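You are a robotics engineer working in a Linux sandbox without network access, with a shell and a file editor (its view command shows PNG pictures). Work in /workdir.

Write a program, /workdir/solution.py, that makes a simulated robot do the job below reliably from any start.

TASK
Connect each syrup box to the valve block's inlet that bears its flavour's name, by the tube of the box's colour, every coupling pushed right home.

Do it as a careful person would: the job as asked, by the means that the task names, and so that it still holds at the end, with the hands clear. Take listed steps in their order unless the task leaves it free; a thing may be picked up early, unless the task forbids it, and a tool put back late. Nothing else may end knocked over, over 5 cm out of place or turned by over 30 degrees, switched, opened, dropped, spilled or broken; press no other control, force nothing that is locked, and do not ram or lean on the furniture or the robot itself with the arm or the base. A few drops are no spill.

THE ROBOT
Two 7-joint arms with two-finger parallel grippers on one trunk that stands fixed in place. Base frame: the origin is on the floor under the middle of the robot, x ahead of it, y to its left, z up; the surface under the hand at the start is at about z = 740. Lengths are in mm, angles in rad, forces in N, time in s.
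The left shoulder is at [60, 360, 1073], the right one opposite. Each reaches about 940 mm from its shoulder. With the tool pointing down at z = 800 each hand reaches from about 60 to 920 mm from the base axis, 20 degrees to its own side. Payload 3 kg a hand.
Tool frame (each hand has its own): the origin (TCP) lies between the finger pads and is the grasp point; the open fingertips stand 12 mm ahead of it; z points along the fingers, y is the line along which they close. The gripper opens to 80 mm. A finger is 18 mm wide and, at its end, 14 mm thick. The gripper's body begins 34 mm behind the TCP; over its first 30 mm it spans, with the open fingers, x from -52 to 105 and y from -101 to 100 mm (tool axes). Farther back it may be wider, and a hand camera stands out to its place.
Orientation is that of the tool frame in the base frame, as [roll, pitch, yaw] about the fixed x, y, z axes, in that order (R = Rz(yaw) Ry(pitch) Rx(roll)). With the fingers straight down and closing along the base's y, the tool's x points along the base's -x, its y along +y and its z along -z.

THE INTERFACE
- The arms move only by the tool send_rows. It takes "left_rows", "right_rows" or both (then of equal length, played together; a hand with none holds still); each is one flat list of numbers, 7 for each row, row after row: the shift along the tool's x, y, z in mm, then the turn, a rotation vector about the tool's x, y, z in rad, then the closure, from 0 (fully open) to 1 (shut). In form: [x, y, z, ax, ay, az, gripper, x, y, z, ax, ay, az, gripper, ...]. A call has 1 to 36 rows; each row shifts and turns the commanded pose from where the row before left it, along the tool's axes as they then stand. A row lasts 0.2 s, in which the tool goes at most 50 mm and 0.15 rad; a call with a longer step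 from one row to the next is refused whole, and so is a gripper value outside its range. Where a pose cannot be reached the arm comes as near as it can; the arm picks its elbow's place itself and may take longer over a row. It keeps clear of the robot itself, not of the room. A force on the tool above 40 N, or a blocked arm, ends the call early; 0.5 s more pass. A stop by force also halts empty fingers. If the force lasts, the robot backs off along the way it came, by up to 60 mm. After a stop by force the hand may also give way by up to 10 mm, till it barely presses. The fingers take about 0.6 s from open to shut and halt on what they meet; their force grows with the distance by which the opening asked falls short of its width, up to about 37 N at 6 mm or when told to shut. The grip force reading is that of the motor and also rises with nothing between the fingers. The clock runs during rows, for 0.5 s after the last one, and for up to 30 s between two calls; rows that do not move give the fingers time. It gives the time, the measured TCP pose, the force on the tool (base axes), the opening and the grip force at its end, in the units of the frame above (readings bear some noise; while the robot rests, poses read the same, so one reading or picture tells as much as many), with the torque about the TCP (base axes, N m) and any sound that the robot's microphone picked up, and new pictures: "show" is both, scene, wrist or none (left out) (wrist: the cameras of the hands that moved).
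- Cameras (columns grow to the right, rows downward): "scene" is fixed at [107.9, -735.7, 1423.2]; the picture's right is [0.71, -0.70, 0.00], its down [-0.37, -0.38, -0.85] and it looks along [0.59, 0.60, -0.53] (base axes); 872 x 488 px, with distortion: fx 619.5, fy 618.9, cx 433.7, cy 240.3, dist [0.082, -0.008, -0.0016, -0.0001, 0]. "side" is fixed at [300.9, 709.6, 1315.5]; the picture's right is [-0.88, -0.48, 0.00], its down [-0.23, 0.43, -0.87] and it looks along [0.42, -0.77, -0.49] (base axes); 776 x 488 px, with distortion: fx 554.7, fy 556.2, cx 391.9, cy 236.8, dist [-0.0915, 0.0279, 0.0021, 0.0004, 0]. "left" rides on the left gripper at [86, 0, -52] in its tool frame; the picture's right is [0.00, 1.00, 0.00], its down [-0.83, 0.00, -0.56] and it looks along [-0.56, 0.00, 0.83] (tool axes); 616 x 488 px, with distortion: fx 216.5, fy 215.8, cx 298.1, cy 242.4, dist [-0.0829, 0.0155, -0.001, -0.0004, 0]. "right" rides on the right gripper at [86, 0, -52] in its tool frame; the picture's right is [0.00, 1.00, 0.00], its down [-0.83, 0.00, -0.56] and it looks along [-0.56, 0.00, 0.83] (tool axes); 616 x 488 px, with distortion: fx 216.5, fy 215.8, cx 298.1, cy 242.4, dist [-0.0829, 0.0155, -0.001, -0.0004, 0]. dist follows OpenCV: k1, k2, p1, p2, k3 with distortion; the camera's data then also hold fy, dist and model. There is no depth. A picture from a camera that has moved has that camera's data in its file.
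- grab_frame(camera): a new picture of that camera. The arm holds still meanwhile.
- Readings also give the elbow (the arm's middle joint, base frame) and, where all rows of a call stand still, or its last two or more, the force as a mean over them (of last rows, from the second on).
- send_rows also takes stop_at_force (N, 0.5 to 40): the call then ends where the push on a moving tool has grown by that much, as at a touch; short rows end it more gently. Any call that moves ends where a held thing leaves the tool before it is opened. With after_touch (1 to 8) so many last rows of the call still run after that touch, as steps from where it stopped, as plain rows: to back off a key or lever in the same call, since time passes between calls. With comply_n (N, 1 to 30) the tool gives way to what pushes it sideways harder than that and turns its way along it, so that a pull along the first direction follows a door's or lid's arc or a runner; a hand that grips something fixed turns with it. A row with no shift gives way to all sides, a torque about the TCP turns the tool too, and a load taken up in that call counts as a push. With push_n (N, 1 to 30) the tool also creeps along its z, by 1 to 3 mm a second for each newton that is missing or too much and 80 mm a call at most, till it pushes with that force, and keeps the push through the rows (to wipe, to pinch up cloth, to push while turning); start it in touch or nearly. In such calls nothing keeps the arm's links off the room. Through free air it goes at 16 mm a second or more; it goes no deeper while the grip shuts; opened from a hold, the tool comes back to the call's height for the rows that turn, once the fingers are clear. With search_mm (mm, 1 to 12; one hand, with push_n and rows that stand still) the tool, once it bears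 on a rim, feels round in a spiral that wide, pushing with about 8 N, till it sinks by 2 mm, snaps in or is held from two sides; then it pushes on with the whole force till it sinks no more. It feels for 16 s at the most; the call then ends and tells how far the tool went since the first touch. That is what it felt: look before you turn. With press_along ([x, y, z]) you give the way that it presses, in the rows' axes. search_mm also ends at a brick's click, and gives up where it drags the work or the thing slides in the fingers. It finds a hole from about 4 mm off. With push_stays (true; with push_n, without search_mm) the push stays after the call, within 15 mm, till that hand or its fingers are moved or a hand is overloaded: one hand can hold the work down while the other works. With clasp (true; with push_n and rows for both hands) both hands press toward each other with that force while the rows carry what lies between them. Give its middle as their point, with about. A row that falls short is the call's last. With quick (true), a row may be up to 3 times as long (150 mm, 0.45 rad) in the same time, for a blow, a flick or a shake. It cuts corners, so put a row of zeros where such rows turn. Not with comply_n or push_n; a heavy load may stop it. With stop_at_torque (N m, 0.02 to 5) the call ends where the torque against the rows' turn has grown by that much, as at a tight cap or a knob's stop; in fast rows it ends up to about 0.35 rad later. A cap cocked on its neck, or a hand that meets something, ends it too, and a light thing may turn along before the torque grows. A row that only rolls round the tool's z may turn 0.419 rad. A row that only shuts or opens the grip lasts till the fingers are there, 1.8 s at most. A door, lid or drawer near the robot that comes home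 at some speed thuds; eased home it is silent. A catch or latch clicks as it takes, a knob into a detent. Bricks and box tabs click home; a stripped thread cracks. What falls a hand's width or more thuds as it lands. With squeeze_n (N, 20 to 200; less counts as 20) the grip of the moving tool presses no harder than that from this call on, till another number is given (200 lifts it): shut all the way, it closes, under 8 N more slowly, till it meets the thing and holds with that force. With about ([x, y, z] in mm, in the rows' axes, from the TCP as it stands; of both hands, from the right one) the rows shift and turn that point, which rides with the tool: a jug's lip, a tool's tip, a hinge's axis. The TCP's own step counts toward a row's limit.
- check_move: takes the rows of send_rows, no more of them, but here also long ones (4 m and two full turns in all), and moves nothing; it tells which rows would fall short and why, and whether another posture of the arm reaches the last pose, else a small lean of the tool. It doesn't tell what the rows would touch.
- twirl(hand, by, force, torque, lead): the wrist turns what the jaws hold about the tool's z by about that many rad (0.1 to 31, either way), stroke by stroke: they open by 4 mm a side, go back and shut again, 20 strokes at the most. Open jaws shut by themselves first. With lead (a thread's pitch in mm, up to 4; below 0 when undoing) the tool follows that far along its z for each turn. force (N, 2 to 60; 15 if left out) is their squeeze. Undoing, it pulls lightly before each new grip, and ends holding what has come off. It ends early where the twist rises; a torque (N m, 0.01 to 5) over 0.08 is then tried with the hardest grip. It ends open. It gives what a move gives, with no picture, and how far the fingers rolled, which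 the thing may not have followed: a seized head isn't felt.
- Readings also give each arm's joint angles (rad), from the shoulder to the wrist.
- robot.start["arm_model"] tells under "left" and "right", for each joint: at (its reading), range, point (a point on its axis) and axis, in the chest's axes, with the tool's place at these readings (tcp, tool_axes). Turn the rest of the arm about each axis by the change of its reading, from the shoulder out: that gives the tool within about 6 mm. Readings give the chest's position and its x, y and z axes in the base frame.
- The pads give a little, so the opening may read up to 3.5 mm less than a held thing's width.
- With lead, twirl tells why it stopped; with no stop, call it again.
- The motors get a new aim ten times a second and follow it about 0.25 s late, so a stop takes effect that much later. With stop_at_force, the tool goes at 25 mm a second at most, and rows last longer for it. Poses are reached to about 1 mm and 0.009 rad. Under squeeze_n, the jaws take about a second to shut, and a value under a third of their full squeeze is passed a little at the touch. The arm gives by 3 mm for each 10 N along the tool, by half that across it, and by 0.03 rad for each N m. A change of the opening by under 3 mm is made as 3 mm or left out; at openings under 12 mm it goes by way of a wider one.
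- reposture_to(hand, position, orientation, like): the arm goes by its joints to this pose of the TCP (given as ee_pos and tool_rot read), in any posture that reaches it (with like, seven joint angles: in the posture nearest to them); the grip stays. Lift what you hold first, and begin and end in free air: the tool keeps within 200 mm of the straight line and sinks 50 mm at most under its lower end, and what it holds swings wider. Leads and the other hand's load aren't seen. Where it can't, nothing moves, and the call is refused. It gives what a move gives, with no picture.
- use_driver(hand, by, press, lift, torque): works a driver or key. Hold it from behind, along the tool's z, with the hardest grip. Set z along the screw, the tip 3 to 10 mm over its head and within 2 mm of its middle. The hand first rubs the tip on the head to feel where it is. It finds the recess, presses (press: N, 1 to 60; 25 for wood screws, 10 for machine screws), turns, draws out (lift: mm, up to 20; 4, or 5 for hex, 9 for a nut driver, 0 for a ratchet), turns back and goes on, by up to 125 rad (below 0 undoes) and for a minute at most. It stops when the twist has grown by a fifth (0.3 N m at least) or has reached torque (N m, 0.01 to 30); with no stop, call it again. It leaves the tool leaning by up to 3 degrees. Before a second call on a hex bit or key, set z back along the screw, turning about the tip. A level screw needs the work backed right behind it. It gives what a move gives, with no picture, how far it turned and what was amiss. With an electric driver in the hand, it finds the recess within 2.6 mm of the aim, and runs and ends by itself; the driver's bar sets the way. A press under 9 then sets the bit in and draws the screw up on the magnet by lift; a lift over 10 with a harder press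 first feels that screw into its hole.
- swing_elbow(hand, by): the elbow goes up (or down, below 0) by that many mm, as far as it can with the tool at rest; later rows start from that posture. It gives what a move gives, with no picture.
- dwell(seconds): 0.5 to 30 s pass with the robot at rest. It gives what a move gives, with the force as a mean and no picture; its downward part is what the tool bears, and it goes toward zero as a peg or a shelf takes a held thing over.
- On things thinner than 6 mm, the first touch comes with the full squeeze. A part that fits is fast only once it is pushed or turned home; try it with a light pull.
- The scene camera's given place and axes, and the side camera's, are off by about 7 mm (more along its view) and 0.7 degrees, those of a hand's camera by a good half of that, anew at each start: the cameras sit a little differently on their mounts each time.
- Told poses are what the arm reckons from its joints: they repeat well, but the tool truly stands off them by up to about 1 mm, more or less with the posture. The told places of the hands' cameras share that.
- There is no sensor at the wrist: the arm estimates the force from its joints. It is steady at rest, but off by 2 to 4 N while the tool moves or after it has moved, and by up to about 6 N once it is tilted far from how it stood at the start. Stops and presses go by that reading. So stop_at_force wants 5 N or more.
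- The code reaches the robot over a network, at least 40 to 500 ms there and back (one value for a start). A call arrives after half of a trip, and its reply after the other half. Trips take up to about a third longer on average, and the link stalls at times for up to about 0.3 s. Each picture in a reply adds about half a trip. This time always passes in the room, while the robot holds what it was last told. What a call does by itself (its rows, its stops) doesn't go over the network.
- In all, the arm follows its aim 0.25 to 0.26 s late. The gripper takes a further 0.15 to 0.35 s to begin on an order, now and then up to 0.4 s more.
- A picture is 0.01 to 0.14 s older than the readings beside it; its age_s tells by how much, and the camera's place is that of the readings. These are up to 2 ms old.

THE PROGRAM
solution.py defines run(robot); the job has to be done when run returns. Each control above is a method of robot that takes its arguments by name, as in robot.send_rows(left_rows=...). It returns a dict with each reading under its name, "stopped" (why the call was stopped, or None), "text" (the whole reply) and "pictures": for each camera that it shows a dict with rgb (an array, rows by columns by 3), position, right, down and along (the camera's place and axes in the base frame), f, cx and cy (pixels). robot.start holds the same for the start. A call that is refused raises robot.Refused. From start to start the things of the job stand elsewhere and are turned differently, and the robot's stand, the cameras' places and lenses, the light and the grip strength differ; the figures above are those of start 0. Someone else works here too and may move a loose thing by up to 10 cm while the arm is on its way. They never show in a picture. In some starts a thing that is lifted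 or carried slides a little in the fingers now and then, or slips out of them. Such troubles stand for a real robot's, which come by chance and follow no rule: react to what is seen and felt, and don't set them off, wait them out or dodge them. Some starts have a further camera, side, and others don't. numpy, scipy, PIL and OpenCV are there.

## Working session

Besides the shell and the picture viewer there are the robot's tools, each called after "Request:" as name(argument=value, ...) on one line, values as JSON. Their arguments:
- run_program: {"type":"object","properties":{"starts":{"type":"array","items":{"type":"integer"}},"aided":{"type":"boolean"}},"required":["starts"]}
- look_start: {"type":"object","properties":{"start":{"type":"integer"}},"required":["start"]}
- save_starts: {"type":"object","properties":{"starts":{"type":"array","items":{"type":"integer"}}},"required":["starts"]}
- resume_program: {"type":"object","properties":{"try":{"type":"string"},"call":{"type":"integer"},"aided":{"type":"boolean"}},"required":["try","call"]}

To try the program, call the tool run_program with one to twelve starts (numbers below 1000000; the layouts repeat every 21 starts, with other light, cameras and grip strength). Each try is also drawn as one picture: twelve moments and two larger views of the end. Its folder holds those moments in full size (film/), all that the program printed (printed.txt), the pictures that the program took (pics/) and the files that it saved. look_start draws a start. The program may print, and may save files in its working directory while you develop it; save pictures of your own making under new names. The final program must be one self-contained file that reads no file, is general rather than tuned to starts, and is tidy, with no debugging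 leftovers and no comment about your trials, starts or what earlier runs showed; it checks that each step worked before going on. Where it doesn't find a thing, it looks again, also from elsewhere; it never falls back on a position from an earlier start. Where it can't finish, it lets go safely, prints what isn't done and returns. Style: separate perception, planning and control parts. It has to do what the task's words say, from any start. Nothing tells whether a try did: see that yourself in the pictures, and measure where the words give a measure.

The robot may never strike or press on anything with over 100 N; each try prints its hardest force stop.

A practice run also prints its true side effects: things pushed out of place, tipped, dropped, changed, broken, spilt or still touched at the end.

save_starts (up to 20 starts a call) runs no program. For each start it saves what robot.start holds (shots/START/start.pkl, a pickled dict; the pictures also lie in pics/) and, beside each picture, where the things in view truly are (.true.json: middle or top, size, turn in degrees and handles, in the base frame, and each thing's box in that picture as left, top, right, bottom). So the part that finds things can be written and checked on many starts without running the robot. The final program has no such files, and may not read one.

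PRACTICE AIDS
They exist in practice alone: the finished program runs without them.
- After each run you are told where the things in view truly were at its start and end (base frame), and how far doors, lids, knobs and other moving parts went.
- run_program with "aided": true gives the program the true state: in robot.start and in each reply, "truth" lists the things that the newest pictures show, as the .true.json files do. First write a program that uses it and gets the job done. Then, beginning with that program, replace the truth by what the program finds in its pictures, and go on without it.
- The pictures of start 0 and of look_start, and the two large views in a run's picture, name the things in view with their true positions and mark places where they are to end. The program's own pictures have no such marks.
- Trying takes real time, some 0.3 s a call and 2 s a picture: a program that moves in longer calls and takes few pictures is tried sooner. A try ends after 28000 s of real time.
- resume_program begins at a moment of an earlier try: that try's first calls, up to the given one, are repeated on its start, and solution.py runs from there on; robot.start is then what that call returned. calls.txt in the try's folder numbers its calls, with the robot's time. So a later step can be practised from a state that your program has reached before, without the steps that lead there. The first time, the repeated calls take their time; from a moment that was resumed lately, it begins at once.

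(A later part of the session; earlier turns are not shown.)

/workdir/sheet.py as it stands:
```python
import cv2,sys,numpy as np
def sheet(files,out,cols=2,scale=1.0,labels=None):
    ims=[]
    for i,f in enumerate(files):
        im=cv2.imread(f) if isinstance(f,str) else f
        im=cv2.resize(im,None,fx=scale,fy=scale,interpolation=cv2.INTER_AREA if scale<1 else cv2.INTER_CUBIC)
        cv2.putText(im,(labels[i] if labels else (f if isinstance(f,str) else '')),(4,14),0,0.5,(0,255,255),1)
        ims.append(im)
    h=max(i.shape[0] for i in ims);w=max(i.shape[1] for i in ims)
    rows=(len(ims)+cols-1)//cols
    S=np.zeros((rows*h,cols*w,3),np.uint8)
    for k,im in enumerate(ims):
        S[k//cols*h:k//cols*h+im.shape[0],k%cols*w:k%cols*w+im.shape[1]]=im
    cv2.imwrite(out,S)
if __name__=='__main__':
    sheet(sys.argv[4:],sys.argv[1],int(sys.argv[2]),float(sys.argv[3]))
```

View /workdir/view/a.jpg

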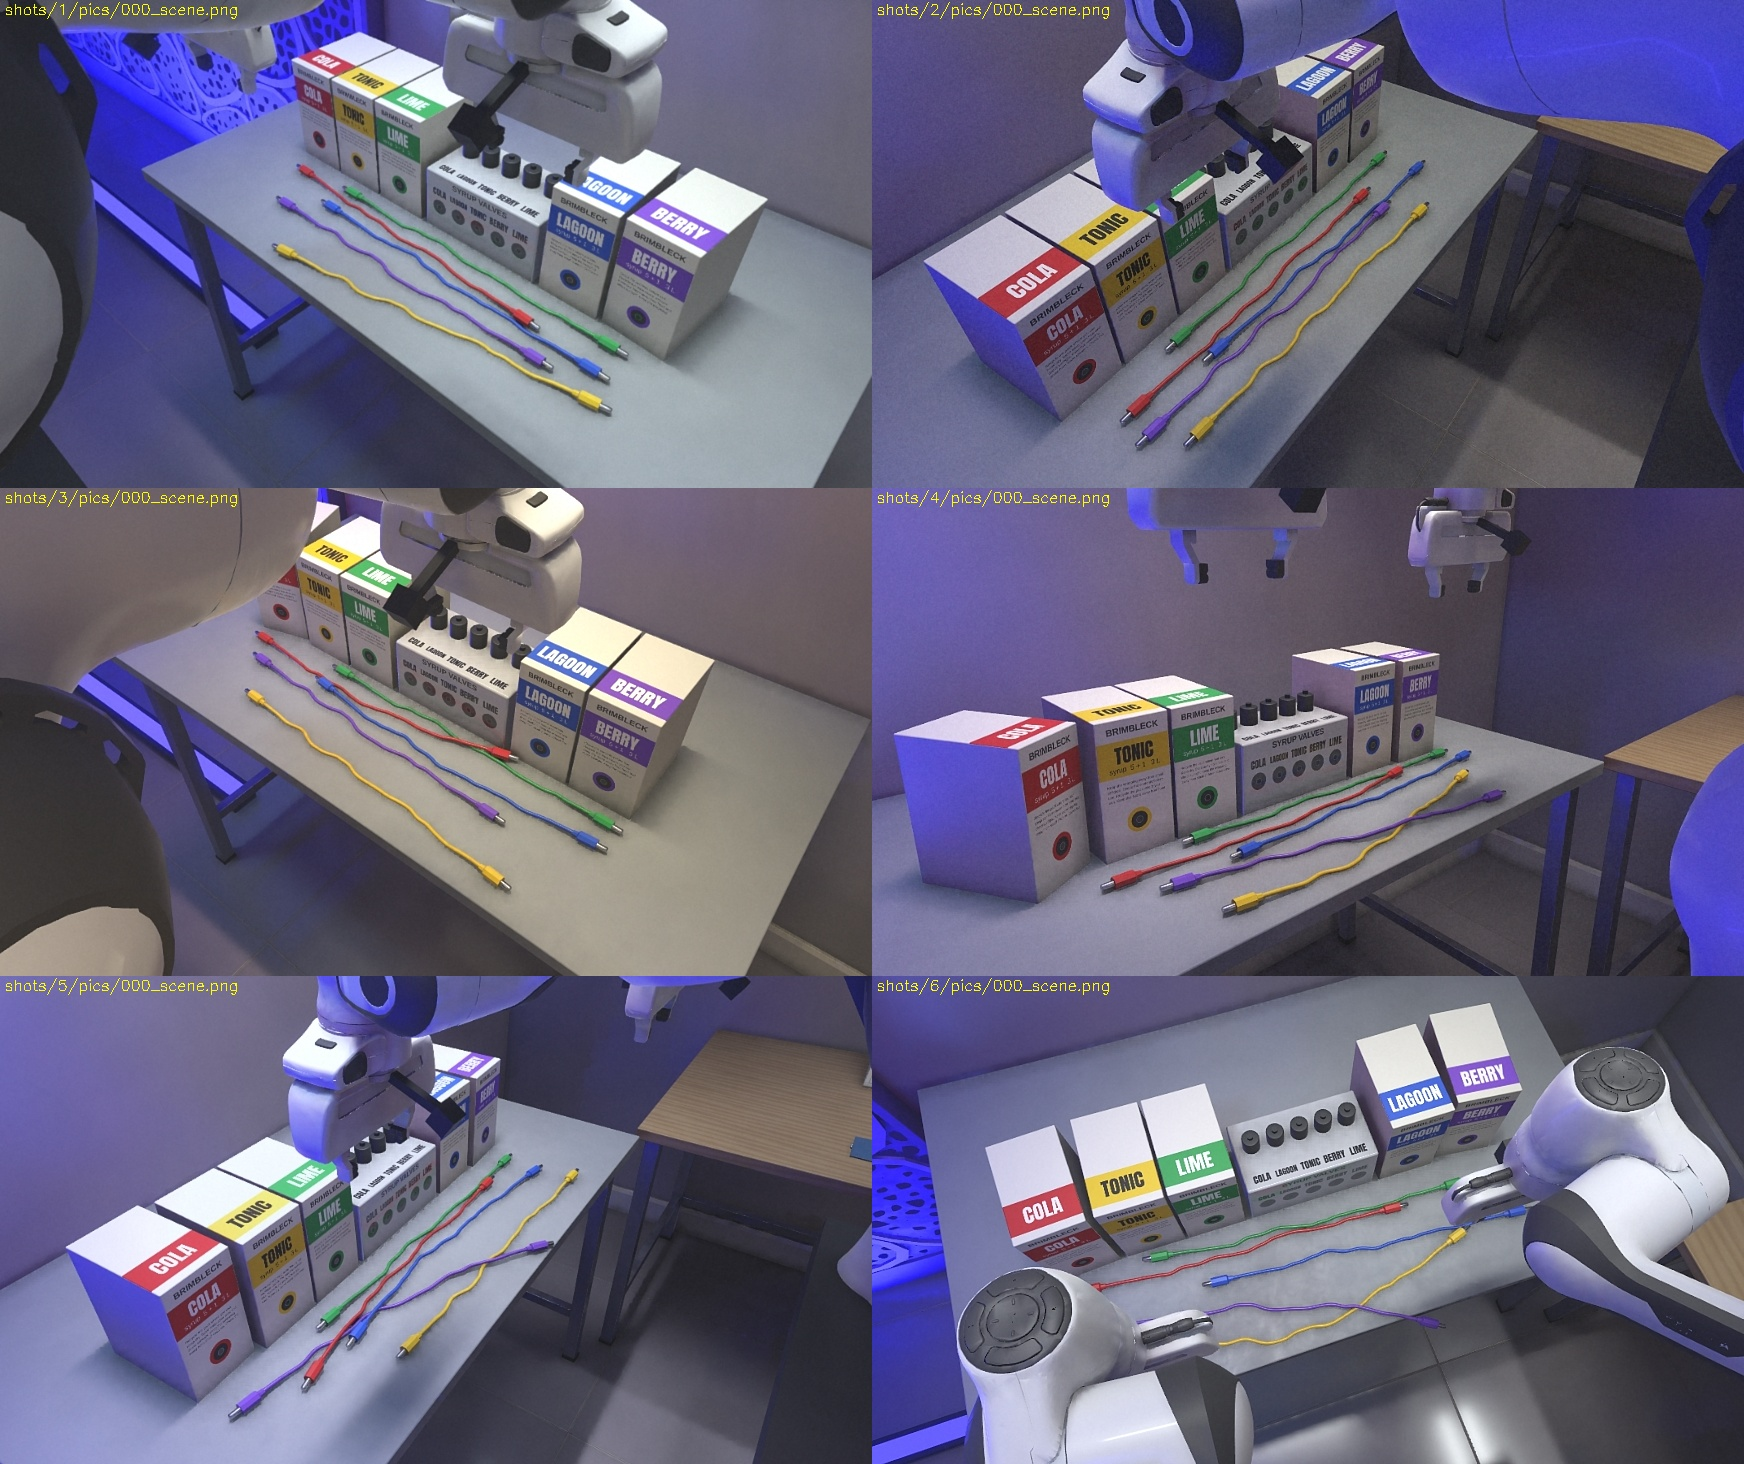

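View /workdir/view/b.jpg

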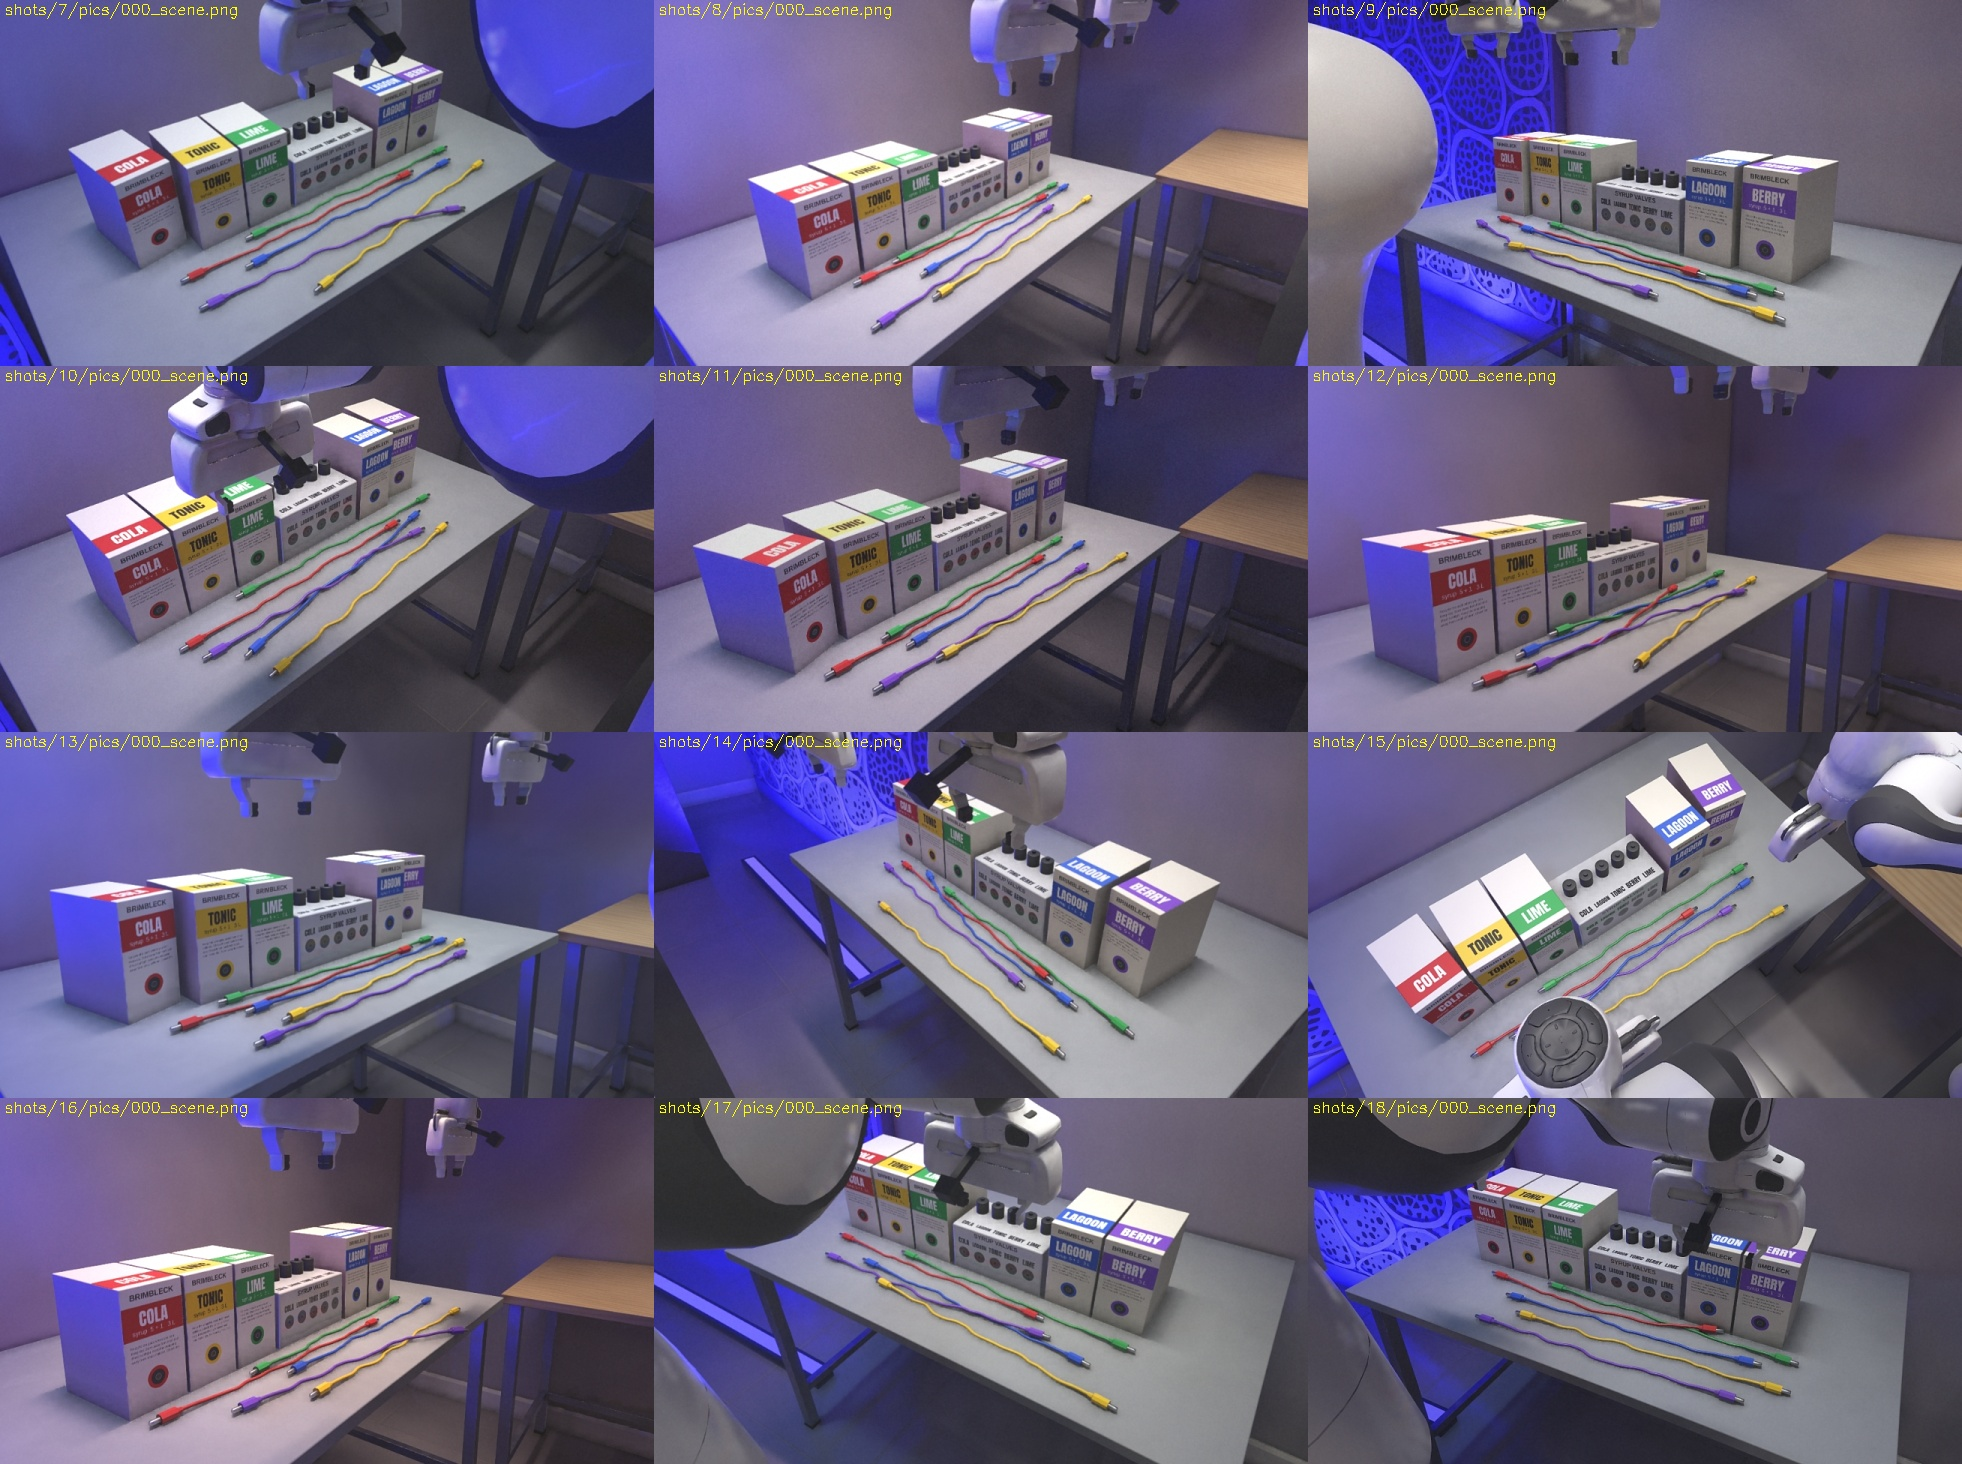

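```bash
cd /workdir; python3 -c "
import json,glob,pickle
for s in range(20):
    T={}
    for f in glob.glob(f'shots/{s}/pics/*.true.json'):
        for t in json.load(open(f))['things']:
            T[(t['name'],tuple(t['centre']))]=t
    d=pickle.load(open(f'shots/{s}/start.pkl','rb'))
    print('==',s,list(d['pictures']),d['left_ee_pos'],d['right_ee_pos'],d['chest position'],d['pictures']['left']['f'],d['pictures']['left']['rgb'].shape,d['pictures']['right']['f'])
    print('  ',' | '.join(f\"{t['name'][:3]} {[int(x) for x in t['centre']]}\" for k,t in sorted(T.items()) if 'coupling' in t['name']))
    print('  ',[(t['name'],t['centre'],t['yaw']) for k,t in sorted(T.items()) if 'coupling' not in t['name'] and 'tube' not in t['name']])
"
```

```text
== 0 ['scene', 'right', 'left', 'side'] [663.0, 164.8, 1146.6] [591.3, -314.2, 1108.2] [-0.0, 0.2, 1073.2] 216.5 (488, 616, 3) 216.5
   blu [702, 160, 748] | blu [711, -387, 748] | gre [749, 167, 748] | gre [794, -379, 748] | pur [635, 276, 748] | pur [643, -271, 748] | red [718, 281, 748] | red [769, -263, 748] | yel [610, 52, 748] | yel [711, -484, 748]
   [('tonic syrup box', [880.0, 190.0, 840.0], -90.0)]
== 1 ['scene', 'right', 'left', 'side'] [536.3, 177.4, 1085.5] [577.3, -275.5, 1143.8] [-0.0, -0.1, 1073.1] 216.5 (488, 616, 3) 216.5
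   blu [705, 218, 748] | blu [707, -331, 748] | gre [760, 220, 748] | gre [762, -328, 748] | pur [656, 285, 748] | pur [670, -263, 748] | red [720, -207, 748] | red [746, 340, 748] | yel [573, 182, 748] | yel [661, -359, 748]
   [('lime syrup box', [880.0, 130.0, 840.0], -90.0)]
== 2 ['scene', 'right', 'left', 'side'] [633.2, 195.5, 1108.7] [563.3, -291.6, 1095.7] [0.1, -0.0, 1072.9] 216.5 (488, 616, 3) 216.5
   blu [678, -394, 748] | blu [704, 153, 748] | gre [753, -379, 748] | gre [762, 169, 748] | pur [670, -251, 748] | pur [686, 296, 748] | red [720, -264, 748] | red [727, 284, 748] | yel [612, -286, 748] | yel [636, 262, 748]
   [('tonic syrup box', [880.0, 190.0, 840.0], -90.0)]
== 3 ['scene', 'right', 'left', 'side'] [521.4, 181.2, 1096.0] [581.0, -235.6, 1159.9] [-0.1, -0.1, 1073.0] 216.5 (488, 616, 3) 216.5
   blu [720, -367, 748] | blu [726, 180, 748] | gre [764, -369, 748] | gre [772, 179, 748] | pur [672, -225, 748] | pur [702, 322, 748] | red [749, 370, 748] | red [783, -173, 748] | yel [585, -294, 748] | yel [623, 253, 748]
   [('lagoon syrup box', [880.0, -230.0, 840.0], -90.0)]
== 4 ['scene', 'right', 'left', 'side'] [553.7, 335.9, 1144.5] [645.7, -139.1, 1088.9] [-0.0, -0.1, 1072.9] 216.5 (488, 616, 3) 216.5
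   blu [692, 236, 748] | blu [723, -311, 748] | gre [762, -285, 748] | gre [771, 263, 748] | pur [575, -190, 748] | pur [680, 348, 748] | red [734, 400, 748] | red [751, -147, 748] | yel [591, 316, 748] | yel [662, -222, 748]
   [('lagoon syrup box', [880.0, -130.0, 840.0], -90.0)]
== 5 ['scene', 'right', 'left', 'side'] [633.4, 212.4, 1094.0] [483.1, -272.9, 1112.6] [-0.0, 0.1, 1072.9] 216.5 (488, 616, 3) 216.5
   blu [671, -342, 748] | blu [699, 203, 748] | gre [741, -347, 748] | gre [754, 201, 748] | pur [557, -130, 748] | pur [744, 378, 748] | red [704, 294, 748] | red [731, -252, 748] | yel [599, -367, 748] | yel [620, 181, 748]
   [('tonic syrup box', [880.0, 240.0, 840.0], -90.0)]
== 6 ['scene', 'right', 'left', 'side'] [524.7, 302.5, 1139.0] [587.6, -186.9, 1080.5] [-0.1, -0.0, 1073.0] 216.5 (488, 616, 3) 216.5
   blu [656, -340, 748] | blu [701, 206, 748] | gre [743, -255, 748] | gre [776, 292, 748] | pur [520, -121, 732] | pur [680, 397, 748] | red [732, -133, 748] | red [755, 415, 748] | yel [624, 308, 748] | yel [649, -222, 748]
   [('lagoon syrup box', [880.0, -180.0, 840.0], -90.0)]
== 7 ['scene', 'right', 'left', 'side'] [542.3, 162.3, 1161.0] [543.6, -320.4, 1167.5] [-0.1, 0.3, 1073.0] 216.5 (488, 616, 3) 216.5
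   blu [696, 226, 748] | blu [701, -322, 748] | gre [747, -363, 748] | gre [765, 185, 748] | pur [564, -197, 748] | pur [658, 339, 748] | red [724, -211, 748] | red [739, 337, 748] | yel [570, 160, 748] | yel [643, -383, 748]
   []
== 8 ['scene', 'right', 'left', 'side'] [484.6, 178.0, 1142.5] [559.2, -268.4, 1168.8] [-0.1, 0.1, 1072.9] 216.5 (488, 616, 3) 216.5
   blu [694, 205, 748] | blu [711, -342, 748] | gre [744, -333, 748] | gre [770, 214, 748] | pur [641, 357, 748] | pur [666, -191, 748] | red [718, -238, 748] | red [768, 308, 748] | yel [620, -311, 748] | yel [622, 237, 748]
   []
== 9 ['scene', 'right', 'left', 'side'] [615.1, 192.1, 1145.7] [515.7, -200.4, 1128.1] [-0.0, 0.1, 1073.1] 216.5 (488, 616, 3) 216.5
   blu [700, 198, 748] | blu [705, -350, 748] | gre [739, -382, 748] | gre [760, 166, 748] | pur [602, -224, 748] | pur [660, 318, 748] | red [717, 304, 748] | red [724, -244, 748] | yel [607, 124, 748] | yel [657, -417, 748]
   [('tonic syrup box', [880.0, 240.0, 840.0], -90.0)]
== 10 ['scene', 'right', 'left', 'side'] [610.3, 241.6, 1075.0] [530.7, -204.7, 1092.8] [-0.0, 0.1, 1072.9] 216.5 (488, 616, 3) 216.5
   blu [637, 257, 748] | blu [711, -285, 748] | gre [748, -366, 748] | gre [768, 182, 748] | pur [663, -233, 748] | pur [677, 313, 748] | red [722, -216, 748] | red [723, 332, 748] | yel [571, 253, 748] | yel [633, -292, 748]
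   [('tonic syrup box', [880.0, 240.0, 840.0], -90.0)]
== 11 ['scene', 'right', 'left', 'side'] [533.2, 212.5, 1132.5] [557.0, -198.9, 1141.8] [0.1, 0.1, 1073.0] 216.5 (488, 616, 3) 216.5
   blu [693, -336, 748] | blu [693, 213, 748] | gre [743, 230, 748] | gre [750, -318, 748] | pur [620, -229, 748] | pur [644, 319, 748] | red [721, -197, 748] | red [730, 351, 748] | yel [580, -344, 748] | yel [627, 202, 748]
   [('lagoon syrup box', [880.0, -230.0, 840.0], -90.0)]
== 12 ['scene', 'right', 'left', 'side'] [486.7, 171.0, 1162.3] [571.3, -272.8, 1160.1] [0.0, 0.0, 1072.9] 216.5 (488, 616, 3) 216.5
   blu [715, -283, 748] | blu [755, 263, 748] | gre [750, -377, 748] | gre [777, 169, 749] | pur [630, -258, 749] | pur [698, 284, 748] | red [722, 359, 748] | red [765, -180, 749] | yel [586, 171, 748] | yel [654, -372, 748]
   [('lagoon syrup box', [880.0, -230.0, 840.0], -90.0)]
== 13 ['scene', 'right', 'left', 'side'] [591.3, 224.5, 1080.8] [563.0, -373.5, 1083.2] [0.2, 0.2, 1073.0] 216.5 (488, 616, 3) 216.5
   blu [704, -363, 748] | blu [706, 185, 748] | gre [736, -350, 748] | gre [768, 197, 748] | pur [608, 240, 748] | pur [617, -308, 748] | red [722, -247, 748] | red [735, 301, 748] | yel [640, 162, 748] | yel [666, -385, 748]
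   [('tonic syrup box', [880.0, 190.0, 840.0], -90.0)]
== 14 ['scene', 'right', 'left', 'side'] [552.0, 231.4, 1069.6] [519.9, -294.1, 1159.1] [0.2, -0.2, 1073.0] 216.5 (488, 616, 3) 216.5
   blu [699, -318, 748] | blu [769, 221, 748] | gre [725, -422, 748] | gre [760, 125, 748] | pur [665, -217, 748] | pur [710, 329, 748] | red [718, -241, 748] | red [752, 306, 748] | yel [600, -374, 748] | yel [601, 174, 748]
   [('tonic syrup box', [880.0, 240.0, 840.0], -90.0)]
== 15 ['scene', 'right', 'left', 'side'] [473.6, 278.3, 1147.7] [589.2, -247.0, 1110.1] [-0.0, 0.1, 1073.0] 216.5 (488, 616, 3) 216.5
   blu [668, 242, 748] | blu [702, -304, 748] | gre [742, -318, 748] | gre [760, 229, 748] | pur [671, -217, 748] | pur [707, 330, 748] | red [719, -137, 748] | red [723, 411, 748] | yel [598, -317, 748] | yel [643, 229, 748]
   [('lagoon syrup box', [880.0, -180.0, 840.0], -90.0)]
== 16 ['scene', 'right', 'left', 'side'] [565.3, 280.5, 1117.8] [607.7, -311.7, 1091.6] [-0.0, 0.1, 1073.2] 216.5 (488, 616, 3) 216.5
   blu [690, -421, 748] | blu [701, 127, 748] | gre [755, 168, 748] | gre [764, -380, 748] | pur [537, -243, 748] | pur [680, 280, 748] | red [718, -176, 748] | red [753, 371, 748] | yel [595, -374, 748] | yel [616, 173, 748]
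   [('berry syrup box', [878.0, -352.0, 840.0], -94.0)]
== 17 ['scene', 'right', 'left', 'side'] [501.3, 116.3, 1147.3] [550.5, -235.5, 1094.2] [-0.1, -0.1, 1073.1] 216.5 (488, 616, 3) 216.5
   blu [664, -362, 748] | blu [689, 185, 748] | gre [744, -420, 748] | gre [765, 127, 748] | pur [659, 279, 748] | pur [686, -268, 748] | red [731, -232, 748] | red [741, 316, 748] | yel [597, -439, 748] | yel [646, 107, 748]
   [('lagoon syrup box', [880.0, -280.0, 840.0], -90.0)]
== 18 ['scene', 'right', 'left', 'side'] [602.9, 110.7, 1069.1] [550.9, -405.3, 1075.3] [-0.2, -0.2, 1073.1] 216.5 (488, 616, 3) 216.5
   blu [693, 106, 748] | blu [722, -441, 748] | gre [760, -504, 748] | gre [772, 44, 748] | pur [595, 111, 748] | pur [616, -436, 748] | red [750, 199, 748] | red [783, -344, 748] | yel [646, 41, 748] | yel [674, -506, 748]
   [('tonic syrup box', [880.0, 140.0, 840.0], -90.0)]
== 19 ['scene', 'right', 'left', 'side'] [488.5, 193.4, 1165.0] [529.6, -234.4, 1166.7] [0.1, 0.0, 1072.9] 216.5 (488, 616, 3) 216.5
   blu [684, -400, 748] | blu [691, 149, 748] | gre [749, -359, 748] | gre [752, 189, 748] | pur [654, -234, 748] | pur [679, 314, 748] | red [716, 271, 748] | red [723, -277, 748] | yel [635, 283, 748] | yel [636, -265, 748]
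   []
```

Request:
look_start(start=20)

```text
time: 0.0
left_ee_pos: [495.2, 160.1, 1141.0]
left_tool_rot: [3.141, 0.0, -3.142]
left_ft_force: [0.0, 0.0, 0.0]
left_moment: [0.0, 0.0, 0.0]
left_gripper_width: 79.9
left_grasp_force: 0.1
left_joint angles: [0.281, -0.253, 0.136, 2.164, 0.037, 1.229, 0.4]
left_elbow: [57.0, 349.1, 1399.0]
right_ee_pos: [453.1, -259.1, 1099.8]
right_tool_rot: [3.141, 0.0, -3.141]
right_ft_force: [0.0, 0.0, 0.0]
right_moment: [0.0, 0.0, 0.0]
right_gripper_width: 79.9
right_grasp_force: 0.1
right_joint angles: [0.124, -0.461, 0.113, 2.461, 0.056, 1.138, 0.204]
right_elbow: [-8.0, -359.0, 1393.0]
chest position: [-0.0, -0.1, 1072.8]
chest axes: [[1.0, 0.0, 0.0], [0.0, 1.0, 0.0], [0.0, 0.0, 1.0]]
pictures: runs/002_start20/pics/000_scene.png, runs/002_start20/pics/000_right.png, runs/002_start20/pics/000_left.png, runs/002_start20/pics/000_side.png
```

View /workdir/runs/002_start20/pics/000_scene.png

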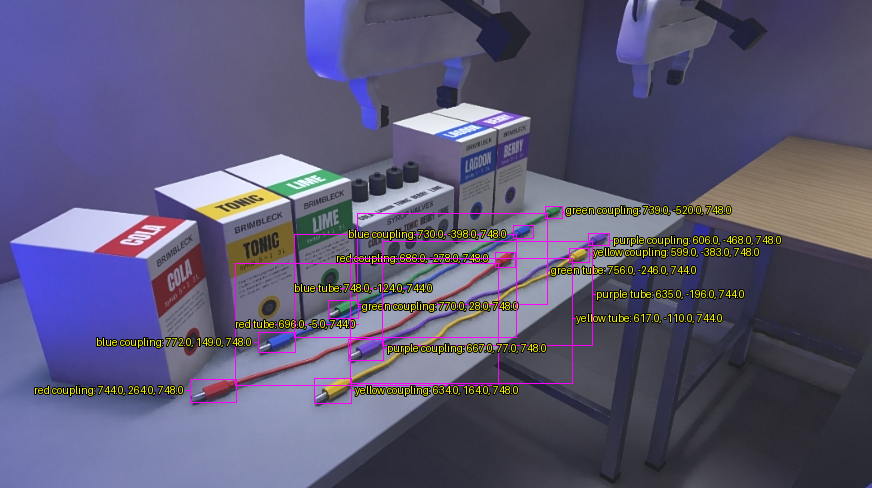

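```bash
cd /workdir; ls -R runs; python3 sheet.py view/a.jpg 3 1 shots/{1,2,6,7,12,18}/pics/000_left.png  shots/{1,6,18}/pics/000_right.png
```

```text
runs:
002_start20

runs/002_start20:
pics

runs/002_start20/pics:
000_left.json
000_left.png
000_right.json
000_right.png
000_scene.json
000_scene.png
000_side.json
000_side.png
```

View /workdir/view/a.jpg

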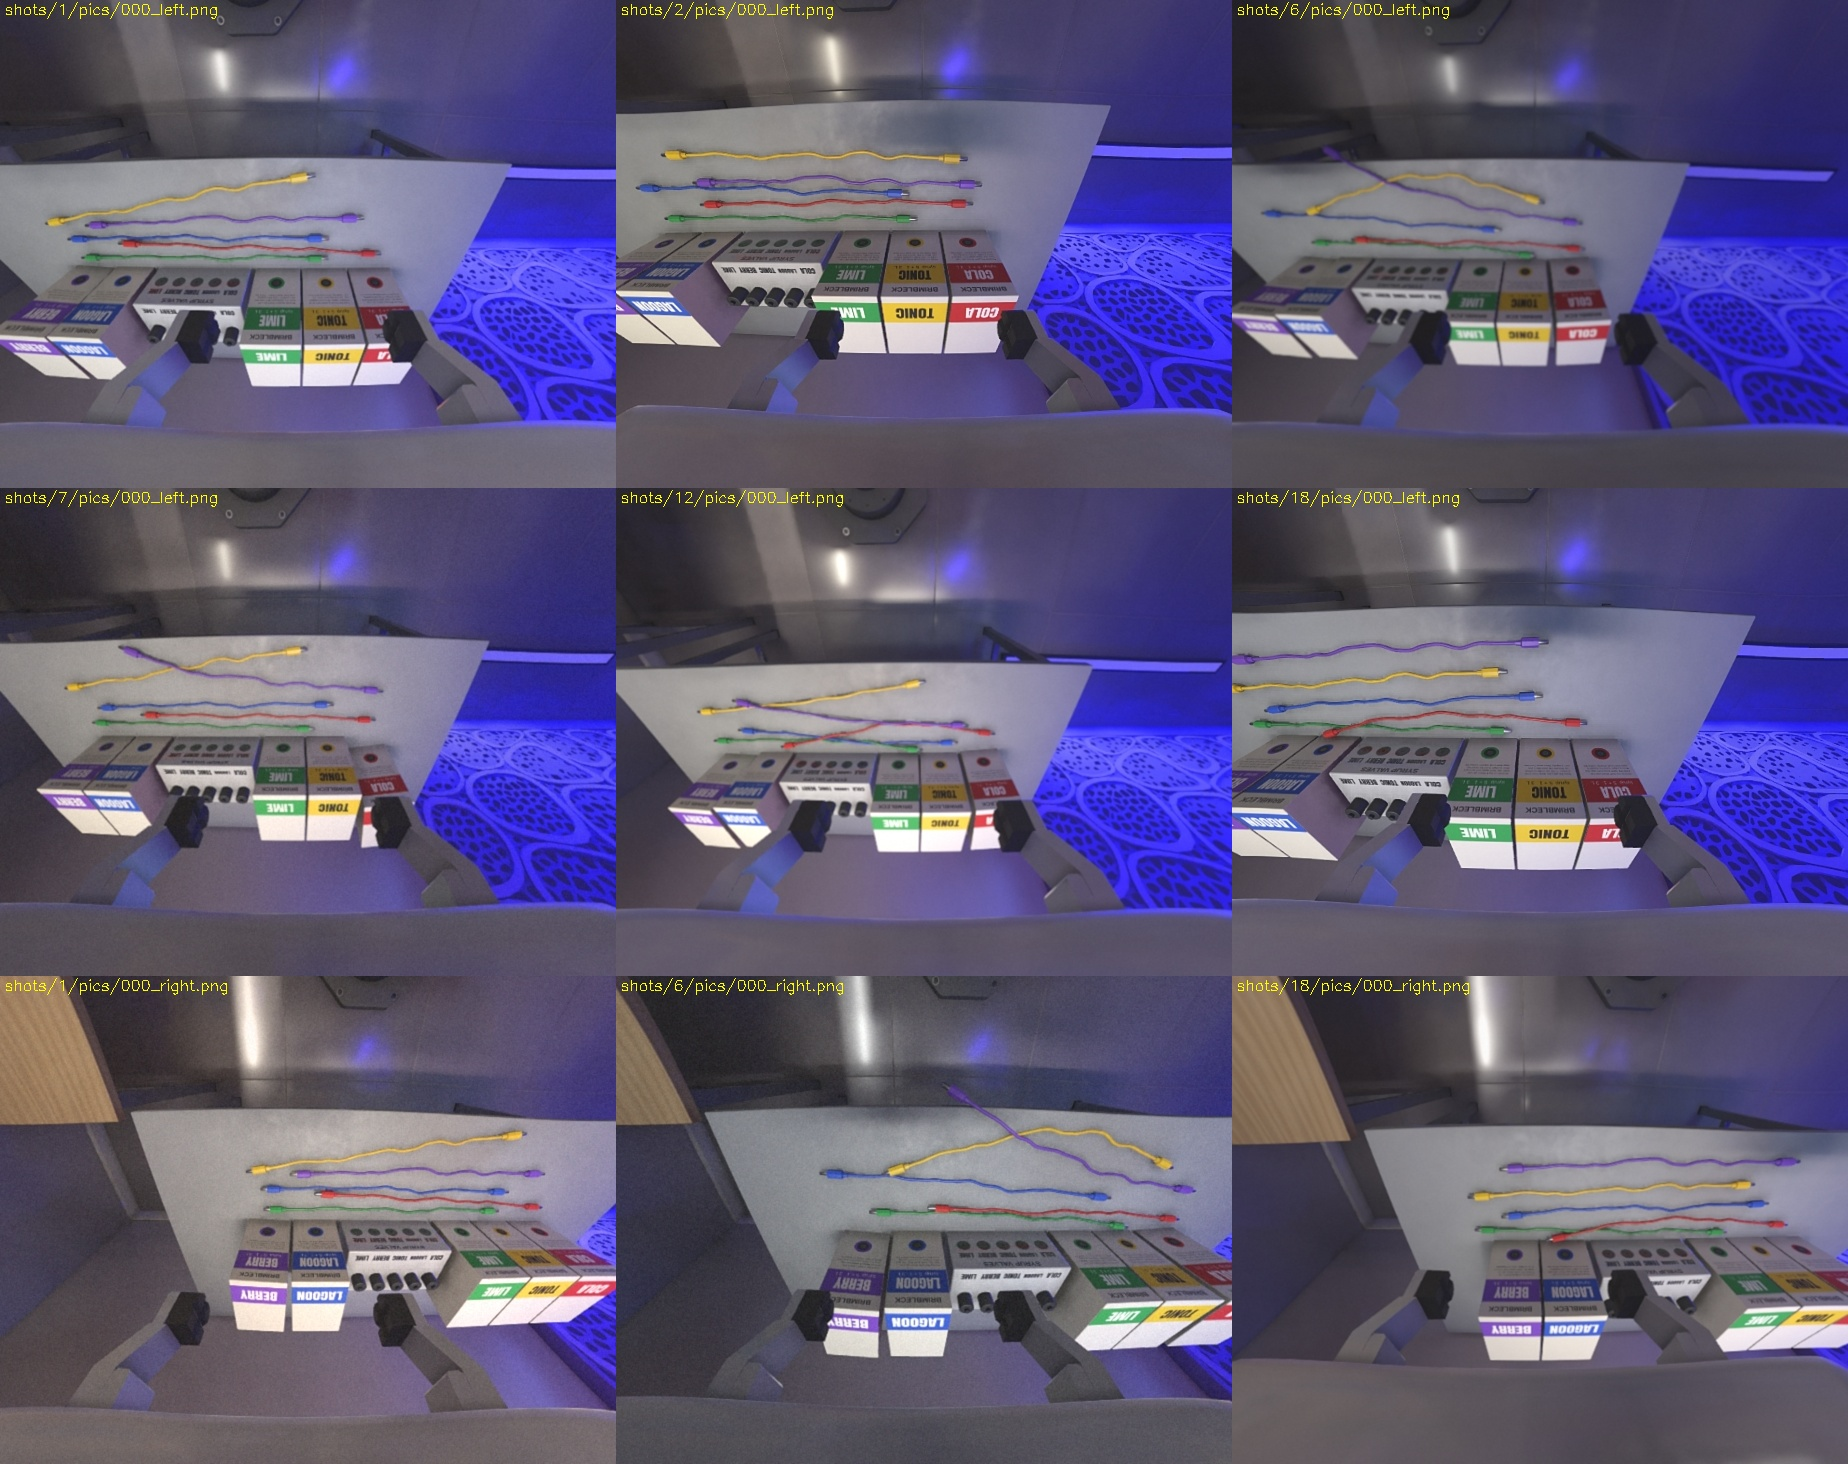

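```bash
cd /workdir; cat > base.py <<'E'
import numpy as np, time, pickle, os, json
from scipy.spatial.transform import Rotation as Rot
np.set_printoptions(precision=2,suppress=True,linewidth=200)
def tool_rot(heading,tilt):
    h=np.array([np.cos(heading),np.sin(heading),0]); up=np.array([0,0,1.])
    z=np.sin(tilt)*h-np.cos(tilt)*up
    y=np.cross(up,h)
    return np.column_stack([np.cross(y,z),y,z])
class Rig:
    def __init__(s,robot):
        s.r=robot; s.last=robot.start; s.grip={h:max(0,1-robot.start[h+'_gripper_width']/80) for h in('left','right')}; s.n=0
    def pose(s,h):
        return np.array(s.last[h+'_ee_pos']),Rot.from_euler('xyz',s.last[h+'_tool_rot']).as_matrix()
    def rows(s,h,way,step=40,turn=0.12,grip=None):
        p,R=s.pose(h); g=s.grip[h] if grip is None else grip; out=[]
        for q,Q in way:
            q=np.array(q,float); Q=R if Q is None else Q
            rv=Rot.from_matrix(R.T@Q).as_rotvec()
            n=int(max(1,np.ceil(np.linalg.norm(q-p)/step),np.ceil(np.linalg.norm(rv)/turn)))
            d=(q-p)/n
            for i in range(n):
                out.append([*(R.T@d),*(rv/n),g]); R=R@Rot.from_rotvec(rv/n).as_matrix()
            p=q
        return out
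    def send(s,h,rows,show='none',**kw):
        for i in range(0,len(rows),36):
            s.last=s.r.send_rows(**{h+'_rows':[float(v) for r in rows[i:i+36] for v in r]},show=show if i+36>=len(rows) else 'none',**kw)
            s.grip[h]=rows[i:i+36][-1][6]
            if s.last['stopped']: break
        return s.last
    def move(s,h,way,step=40,turn=0.12,grip=None,**kw):
        r=s.send(h,s.rows(h,way,step,turn,grip),**kw); s.rep(h,'move->%s'%np.array(way[-1][0])); return r
    def setgrip(s,h,g,**kw):
        r=s.send(h,[[0]*6+[g]],**kw); s.rep(h,'grip'); return r
    def rep(s,h,tag=''):
        r=s.last
        print(f"t={r['time']:.1f} {h} {tag} pos",r[h+'_ee_pos'],'rot',r[h+'_tool_rot'],'F',r[h+'_ft_force'],'w',r[h+'_gripper_width'],r[h+'_grasp_force'],'stop',r['stopped'],[l for l in r['text'].split('\n') if not l.startswith(('left_','right_','time','chest'))])
    def shot(s,cam):
        r=s.r.grab_frame(camera=cam); s.n+=1
        pickle.dump({'reply':r,'last':s.last},open(f'shot{s.n:03d}_{cam}.pkl','wb'))
        return r
E
cat > solution.py <<'E'
import sys,os
sys.path.insert(0,'/workdir')
print(os.getcwd(),os.path.exists('/workdir/base.py'))
from base import *
def run(robot):
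    g=Rig(robot); d=np.radians
    print(robot.start.keys()); print(robot.start.get('truth'))
    t=time.time()
    g.move('right',[([560,-400,1100],tool_rot(0,0))])
    g.move('left',[([600,190,1000],tool_rot(0,d(20)))])
    print(g.last['text']); print('wall',time.time()-t); t=time.time()
    r=g.shot('left'); print(r.keys(), r['text']); print('wall',time.time()-t); t=time.time()
    g.move('left',[([700,190,860],tool_rot(0,d(30)))]); g.shot('left')
    g.move('left',[([740,190,815],tool_rot(0,d(30)))]); g.shot('left'); g.shot('scene'); g.shot('side')
    g.move('left',[([700,100,860],tool_rot(0,d(30))),([720,-40,830],tool_rot(0,d(30)))]); g.shot('left')
    g.move('left',[([765,-40,815],tool_rot(0,d(30)))]); g.shot('left')
    g.move('left',[([650,100,880],tool_rot(0,d(0))),([635,276,800],tool_rot(d(90),0))]); g.shot('left'); g.shot('side')
    g.move('left',[([635,276,775],tool_rot(d(90),d(15)))]); g.shot('left'); g.shot('side')
    g.move('left',[([635,276,900],tool_rot(d(90),d(15)))])
    print('wall',time.time()-t)
E
```

```text
(no output)
```

Request:
run_program(starts=[0], aided=true)

```text
start 0: the program ran to its end; ended at 23 s after 20 calls; force stops 0; side effects: none; picture: runs/003_start0/film.png
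truly, at the start (base frame, mm): red tube middle [730.0, 8.0, 744.0]; red coupling middle [718.0, 281.0, 748.0], turned 100.0 degrees; red coupling middle [769.0, -263.0, 748.0], turned 71.0 degrees; yellow tube middle [654.0, -217.0, 744.0]; yellow coupling middle [610.0, 52.0, 748.0], turned 9.0 degrees; yellow coupling middle [711.0, -484.0, 748.0], turned 50.0 degrees; green tube middle [773.0, -106.0, 744.0]; green coupling middle [749.0, 167.0, 748.0], turned 91.0 degrees; green coupling middle [794.0, -379.0, 748.0], turned 15.0 degrees; blue tube middle [698.0, -114.0, 744.0]; blue coupling middle [702.0, 160.0, 748.0], turned 43.0 degrees; blue coupling middle [711.0, -387.0, 748.0], turned 48.0 degrees; purple tube middle [649.0, 3.0, 744.0]; purple coupling middle [635.0, 276.0, 748.0], turned 17.0 degrees; purple coupling middle [643.0, -271.0, 748.0], turned -95.0 degrees; tonic syrup box middle [880.0, 190.0, 840.0], turned -90.0 degrees
truly, at the end (base frame, mm): red tube middle [730.0, 8.0, 744.0]; red coupling middle [718.0, 281.0, 748.0], turned 100.0 degrees; red coupling middle [769.0, -263.0, 748.0], turned 71.0 degrees; yellow tube middle [654.0, -217.0, 744.0]; yellow coupling middle [610.0, 52.0, 748.0], turned 9.0 degrees; yellow coupling middle [711.0, -484.0, 748.0], turned 50.0 degrees; green tube middle [773.0, -106.0, 744.0]; green coupling middle [749.0, 167.0, 748.0], turned 91.0 degrees; green coupling middle [794.0, -379.0, 748.0], turned 15.0 degrees; blue tube middle [698.0, -114.0, 744.0]; blue coupling middle [702.0, 160.0, 748.0], turned 43.0 degrees; blue coupling middle [711.0, -387.0, 748.0], turned 48.0 degrees; purple tube middle [649.0, 3.0, 744.0]; purple coupling middle [635.0, 276.0, 748.0], turned 17.0 degrees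; purple coupling middle [643.0, -271.0, 748.0], turned -95.0 degrees; tonic syrup box middle [880.0, 190.0, 840.0], turned -90.0 degrees
joints allow a turn about the tool's z of: [2.094, -3.665]"]
t=3.2 left move->[ 600  190 1000] pos [600.1, 190.0, 999.7] rot [-3.141, 0.353, 3.138] F [1.3, 0.0, 0.1] w 79.9 0.1 stop None ["left joints allow a turn about the tool's z of: [4.014, -1.571]"]
time: 3.2
left_ee_pos: [600.1, 190.0, 999.7]
left_tool_rot: [-3.141, 0.353, 3.138]
left_ft_force: [1.3, 0.0, 0.1]
left_moment: [0.1, 0.0, 0.01]
left_gripper_width: 79.9
left_grasp_force: 0.1
left_joint angles: [0.244, 0.026, 0.065, 2.347, -0.248, 0.442, 0.511]
left_elbow: [147.0, 332.9, 1387.1]
right_ee_pos: [560.4, -399.8, 1100.1]
right_tool_rot: [3.14, -0.002, 3.14]
right_ft_force: [0.0, 0.1, -0.7]
right_moment: [0.08, 0.11, -0.17]
right_gripper_width: 79.9
right_grasp_force: 0.0
right_joint angles: [-0.01, -0.157, -0.066, 2.173, -0.01, 1.127, -0.07]
right_elbow: [91.9, -366.0, 1397.9]
left joints allow a turn about the tool's z of: [4.014, -1.571]
chest position: [-0.1, 0.2, 1073.2]
chest axes: [[1.0, 0.0, 0.0], [0.0, 1.0, 0.0], [0.0, 0.0, 1.0]]
wall 1.429689645767212
dict_keys(['stopped', 'text', 'taken', 'truth', 'pictures']) taken
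wall 0.9646942615509033
t=5.4 left move->[700 190 860] pos [699.4, 190.8, 860.4] rot [3.14, 0.515, -3.135] F [-2.1, 0.9, 2.3] w 79.9 0.0 stop None ["left joints allow a turn about the tool's z of: [4.887, -2.618]"]
t=7.1 left move->[740 190 815] pos [740.3, 189.7, 814.9] rot [-3.142, 0.527, 3.14] F [-2.0, -0.6, -0.5] w 79.9 0.1 stop None ["left joints allow a turn about the tool's z of: [4.887, -2.618]"]
t=10.8 left move->[720 -40 830] pos [719.0, -40.0, 830.3] rot [3.14, 0.529, 3.141] F [1.1, -1.4, 0.7] w 79.9 0.0 stop None ["left joints allow a turn about the tool's z of: [5.061, -1.92]"]
t=12.5 left move->[765 -40 815] pos [765.1, -40.4, 814.5] rot [-3.14, 0.517, 3.14] F [-0.2, 0.2, 0.0] w 79.9 0.1 stop None ["left joints allow a turn about the tool's z of: [4.887, -1.745]"]
t=17.6 left move->[635 276 800] pos [635.3, 275.5, 799.4] rot [3.142, -0.005, -1.571] F [-0.4, -2.5, -0.9] w 79.9 0.1 stop None ["left joints allow a turn about the tool's z of: [6.109, -1.047]"]
t=20.0 left move->[635 276 775] pos [635.2, 276.9, 775.2] rot [-3.14, 0.265, -1.571] F [-1.2, 3.1, -0.1] w 79.9 0.0 stop None ["left joints allow a turn about the tool's z of: [6.109, -0.873]"]
t=22.7 left move->[635 276 900] pos [634.9, 275.8, 899.4] rot [-3.138, 0.265, -1.573] F [-2.3, 0.2, -2.1] w 79.9 0.0 stop None ["left joints allow a turn about the tool's z of: [5.76, -0.873]"]
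wall 16.70201277732849
```

```bash
cd /workdir; ls -R runs/003_start0; head -c 600 runs/003_start0/printed.txt; echo; cat runs/003_start0/calls.txt | cut -c1-200; cd runs/003_start0/pics; python3 /workdir/sheet.py /workdir/view/a.jpg 3 1 $(ls *_left.png | grep -v ^000)
```

```text
runs/003_start0:
calls.txt
film
film.png
pics
printed.txt
shot001_left.pkl
shot002_left.pkl
shot003_left.pkl
shot004_scene.pkl
shot005_side.pkl
shot006_left.pkl
shot007_left.pkl
shot008_left.pkl
shot009_side.pkl
shot010_left.pkl
shot011_side.pkl
solution.py

runs/003_start0/film:
00_0s.png
01_0s.png
02_5s.png
03_5s.png
04_8s.png
05_8s.png
06_18s.png
07_18s.png
08_23s.png
09_23s.png
10_23s.png
11_23s.png

runs/003_start0/pics:
000_left.json
000_left.png
000_right.json
000_right.png
000_scene.json
000_scene.png
000_side.json
000_side.png
003_left.json
003_left.png
006_left.json
006_left.png
008_left.json
008_left.png
009_scene.json
009_scene.png
010_side.json
010_side.png
012_left.json
012_left.png
014_left.json
014_left.png
017_left.json
017_left.png
018_side.json
018_side.png
020_left.json
020_left.png
021_side.json
021_side.png
/workdir/runs/003_start0 True
dict_keys(['stopped', 'text', 'time', 'left_ee_pos', 'left_tool_rot', 'left_ft_force', 'left_moment', 'left_gripper_width', 'left_grasp_force', 'left_joint angles', 'left_elbow', 'right_ee_pos', 'right_tool_rot', 'right_ft_force', 'right_moment', 'right_gripper_width', 'right_grasp_force', 'right_joint angles', 'right_elbow', 'chest position', 'chest axes', 'truth', 'pictures', 'arm_model'])
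[{'name': 'red tube', 'centre': [730.0, 8.0, 744.0], 'corners': [[719.0, 256.0, 748.0], [719.0, 256.0, 748.0], [762.0, -239.0, 748.0], [762.0, -239.0, 748.0]], 'top_z': 748.0}
1 1.4 s send_rows
2 3.2 s send_rows
3 3.5 s grab_frame
4 5.4 s send_rows
5 5.8 s grab_frame
6 7.1 s send_rows
7 7.4 s grab_frame
8 8.0 s grab_frame
9 8.4 s grab_frame
10 10.8 s send_rows
11 11.1 s grab_frame
12 12.5 s send_rows
13 12.8 s grab_frame
14 17.6 s send_rows
15 17.9 s grab_frame
16 18.4 s grab_frame
17 20.0 s send_rows
18 20.3 s grab_frame
19 20.8 s grab_frame
20 22.7 s send_rows
```

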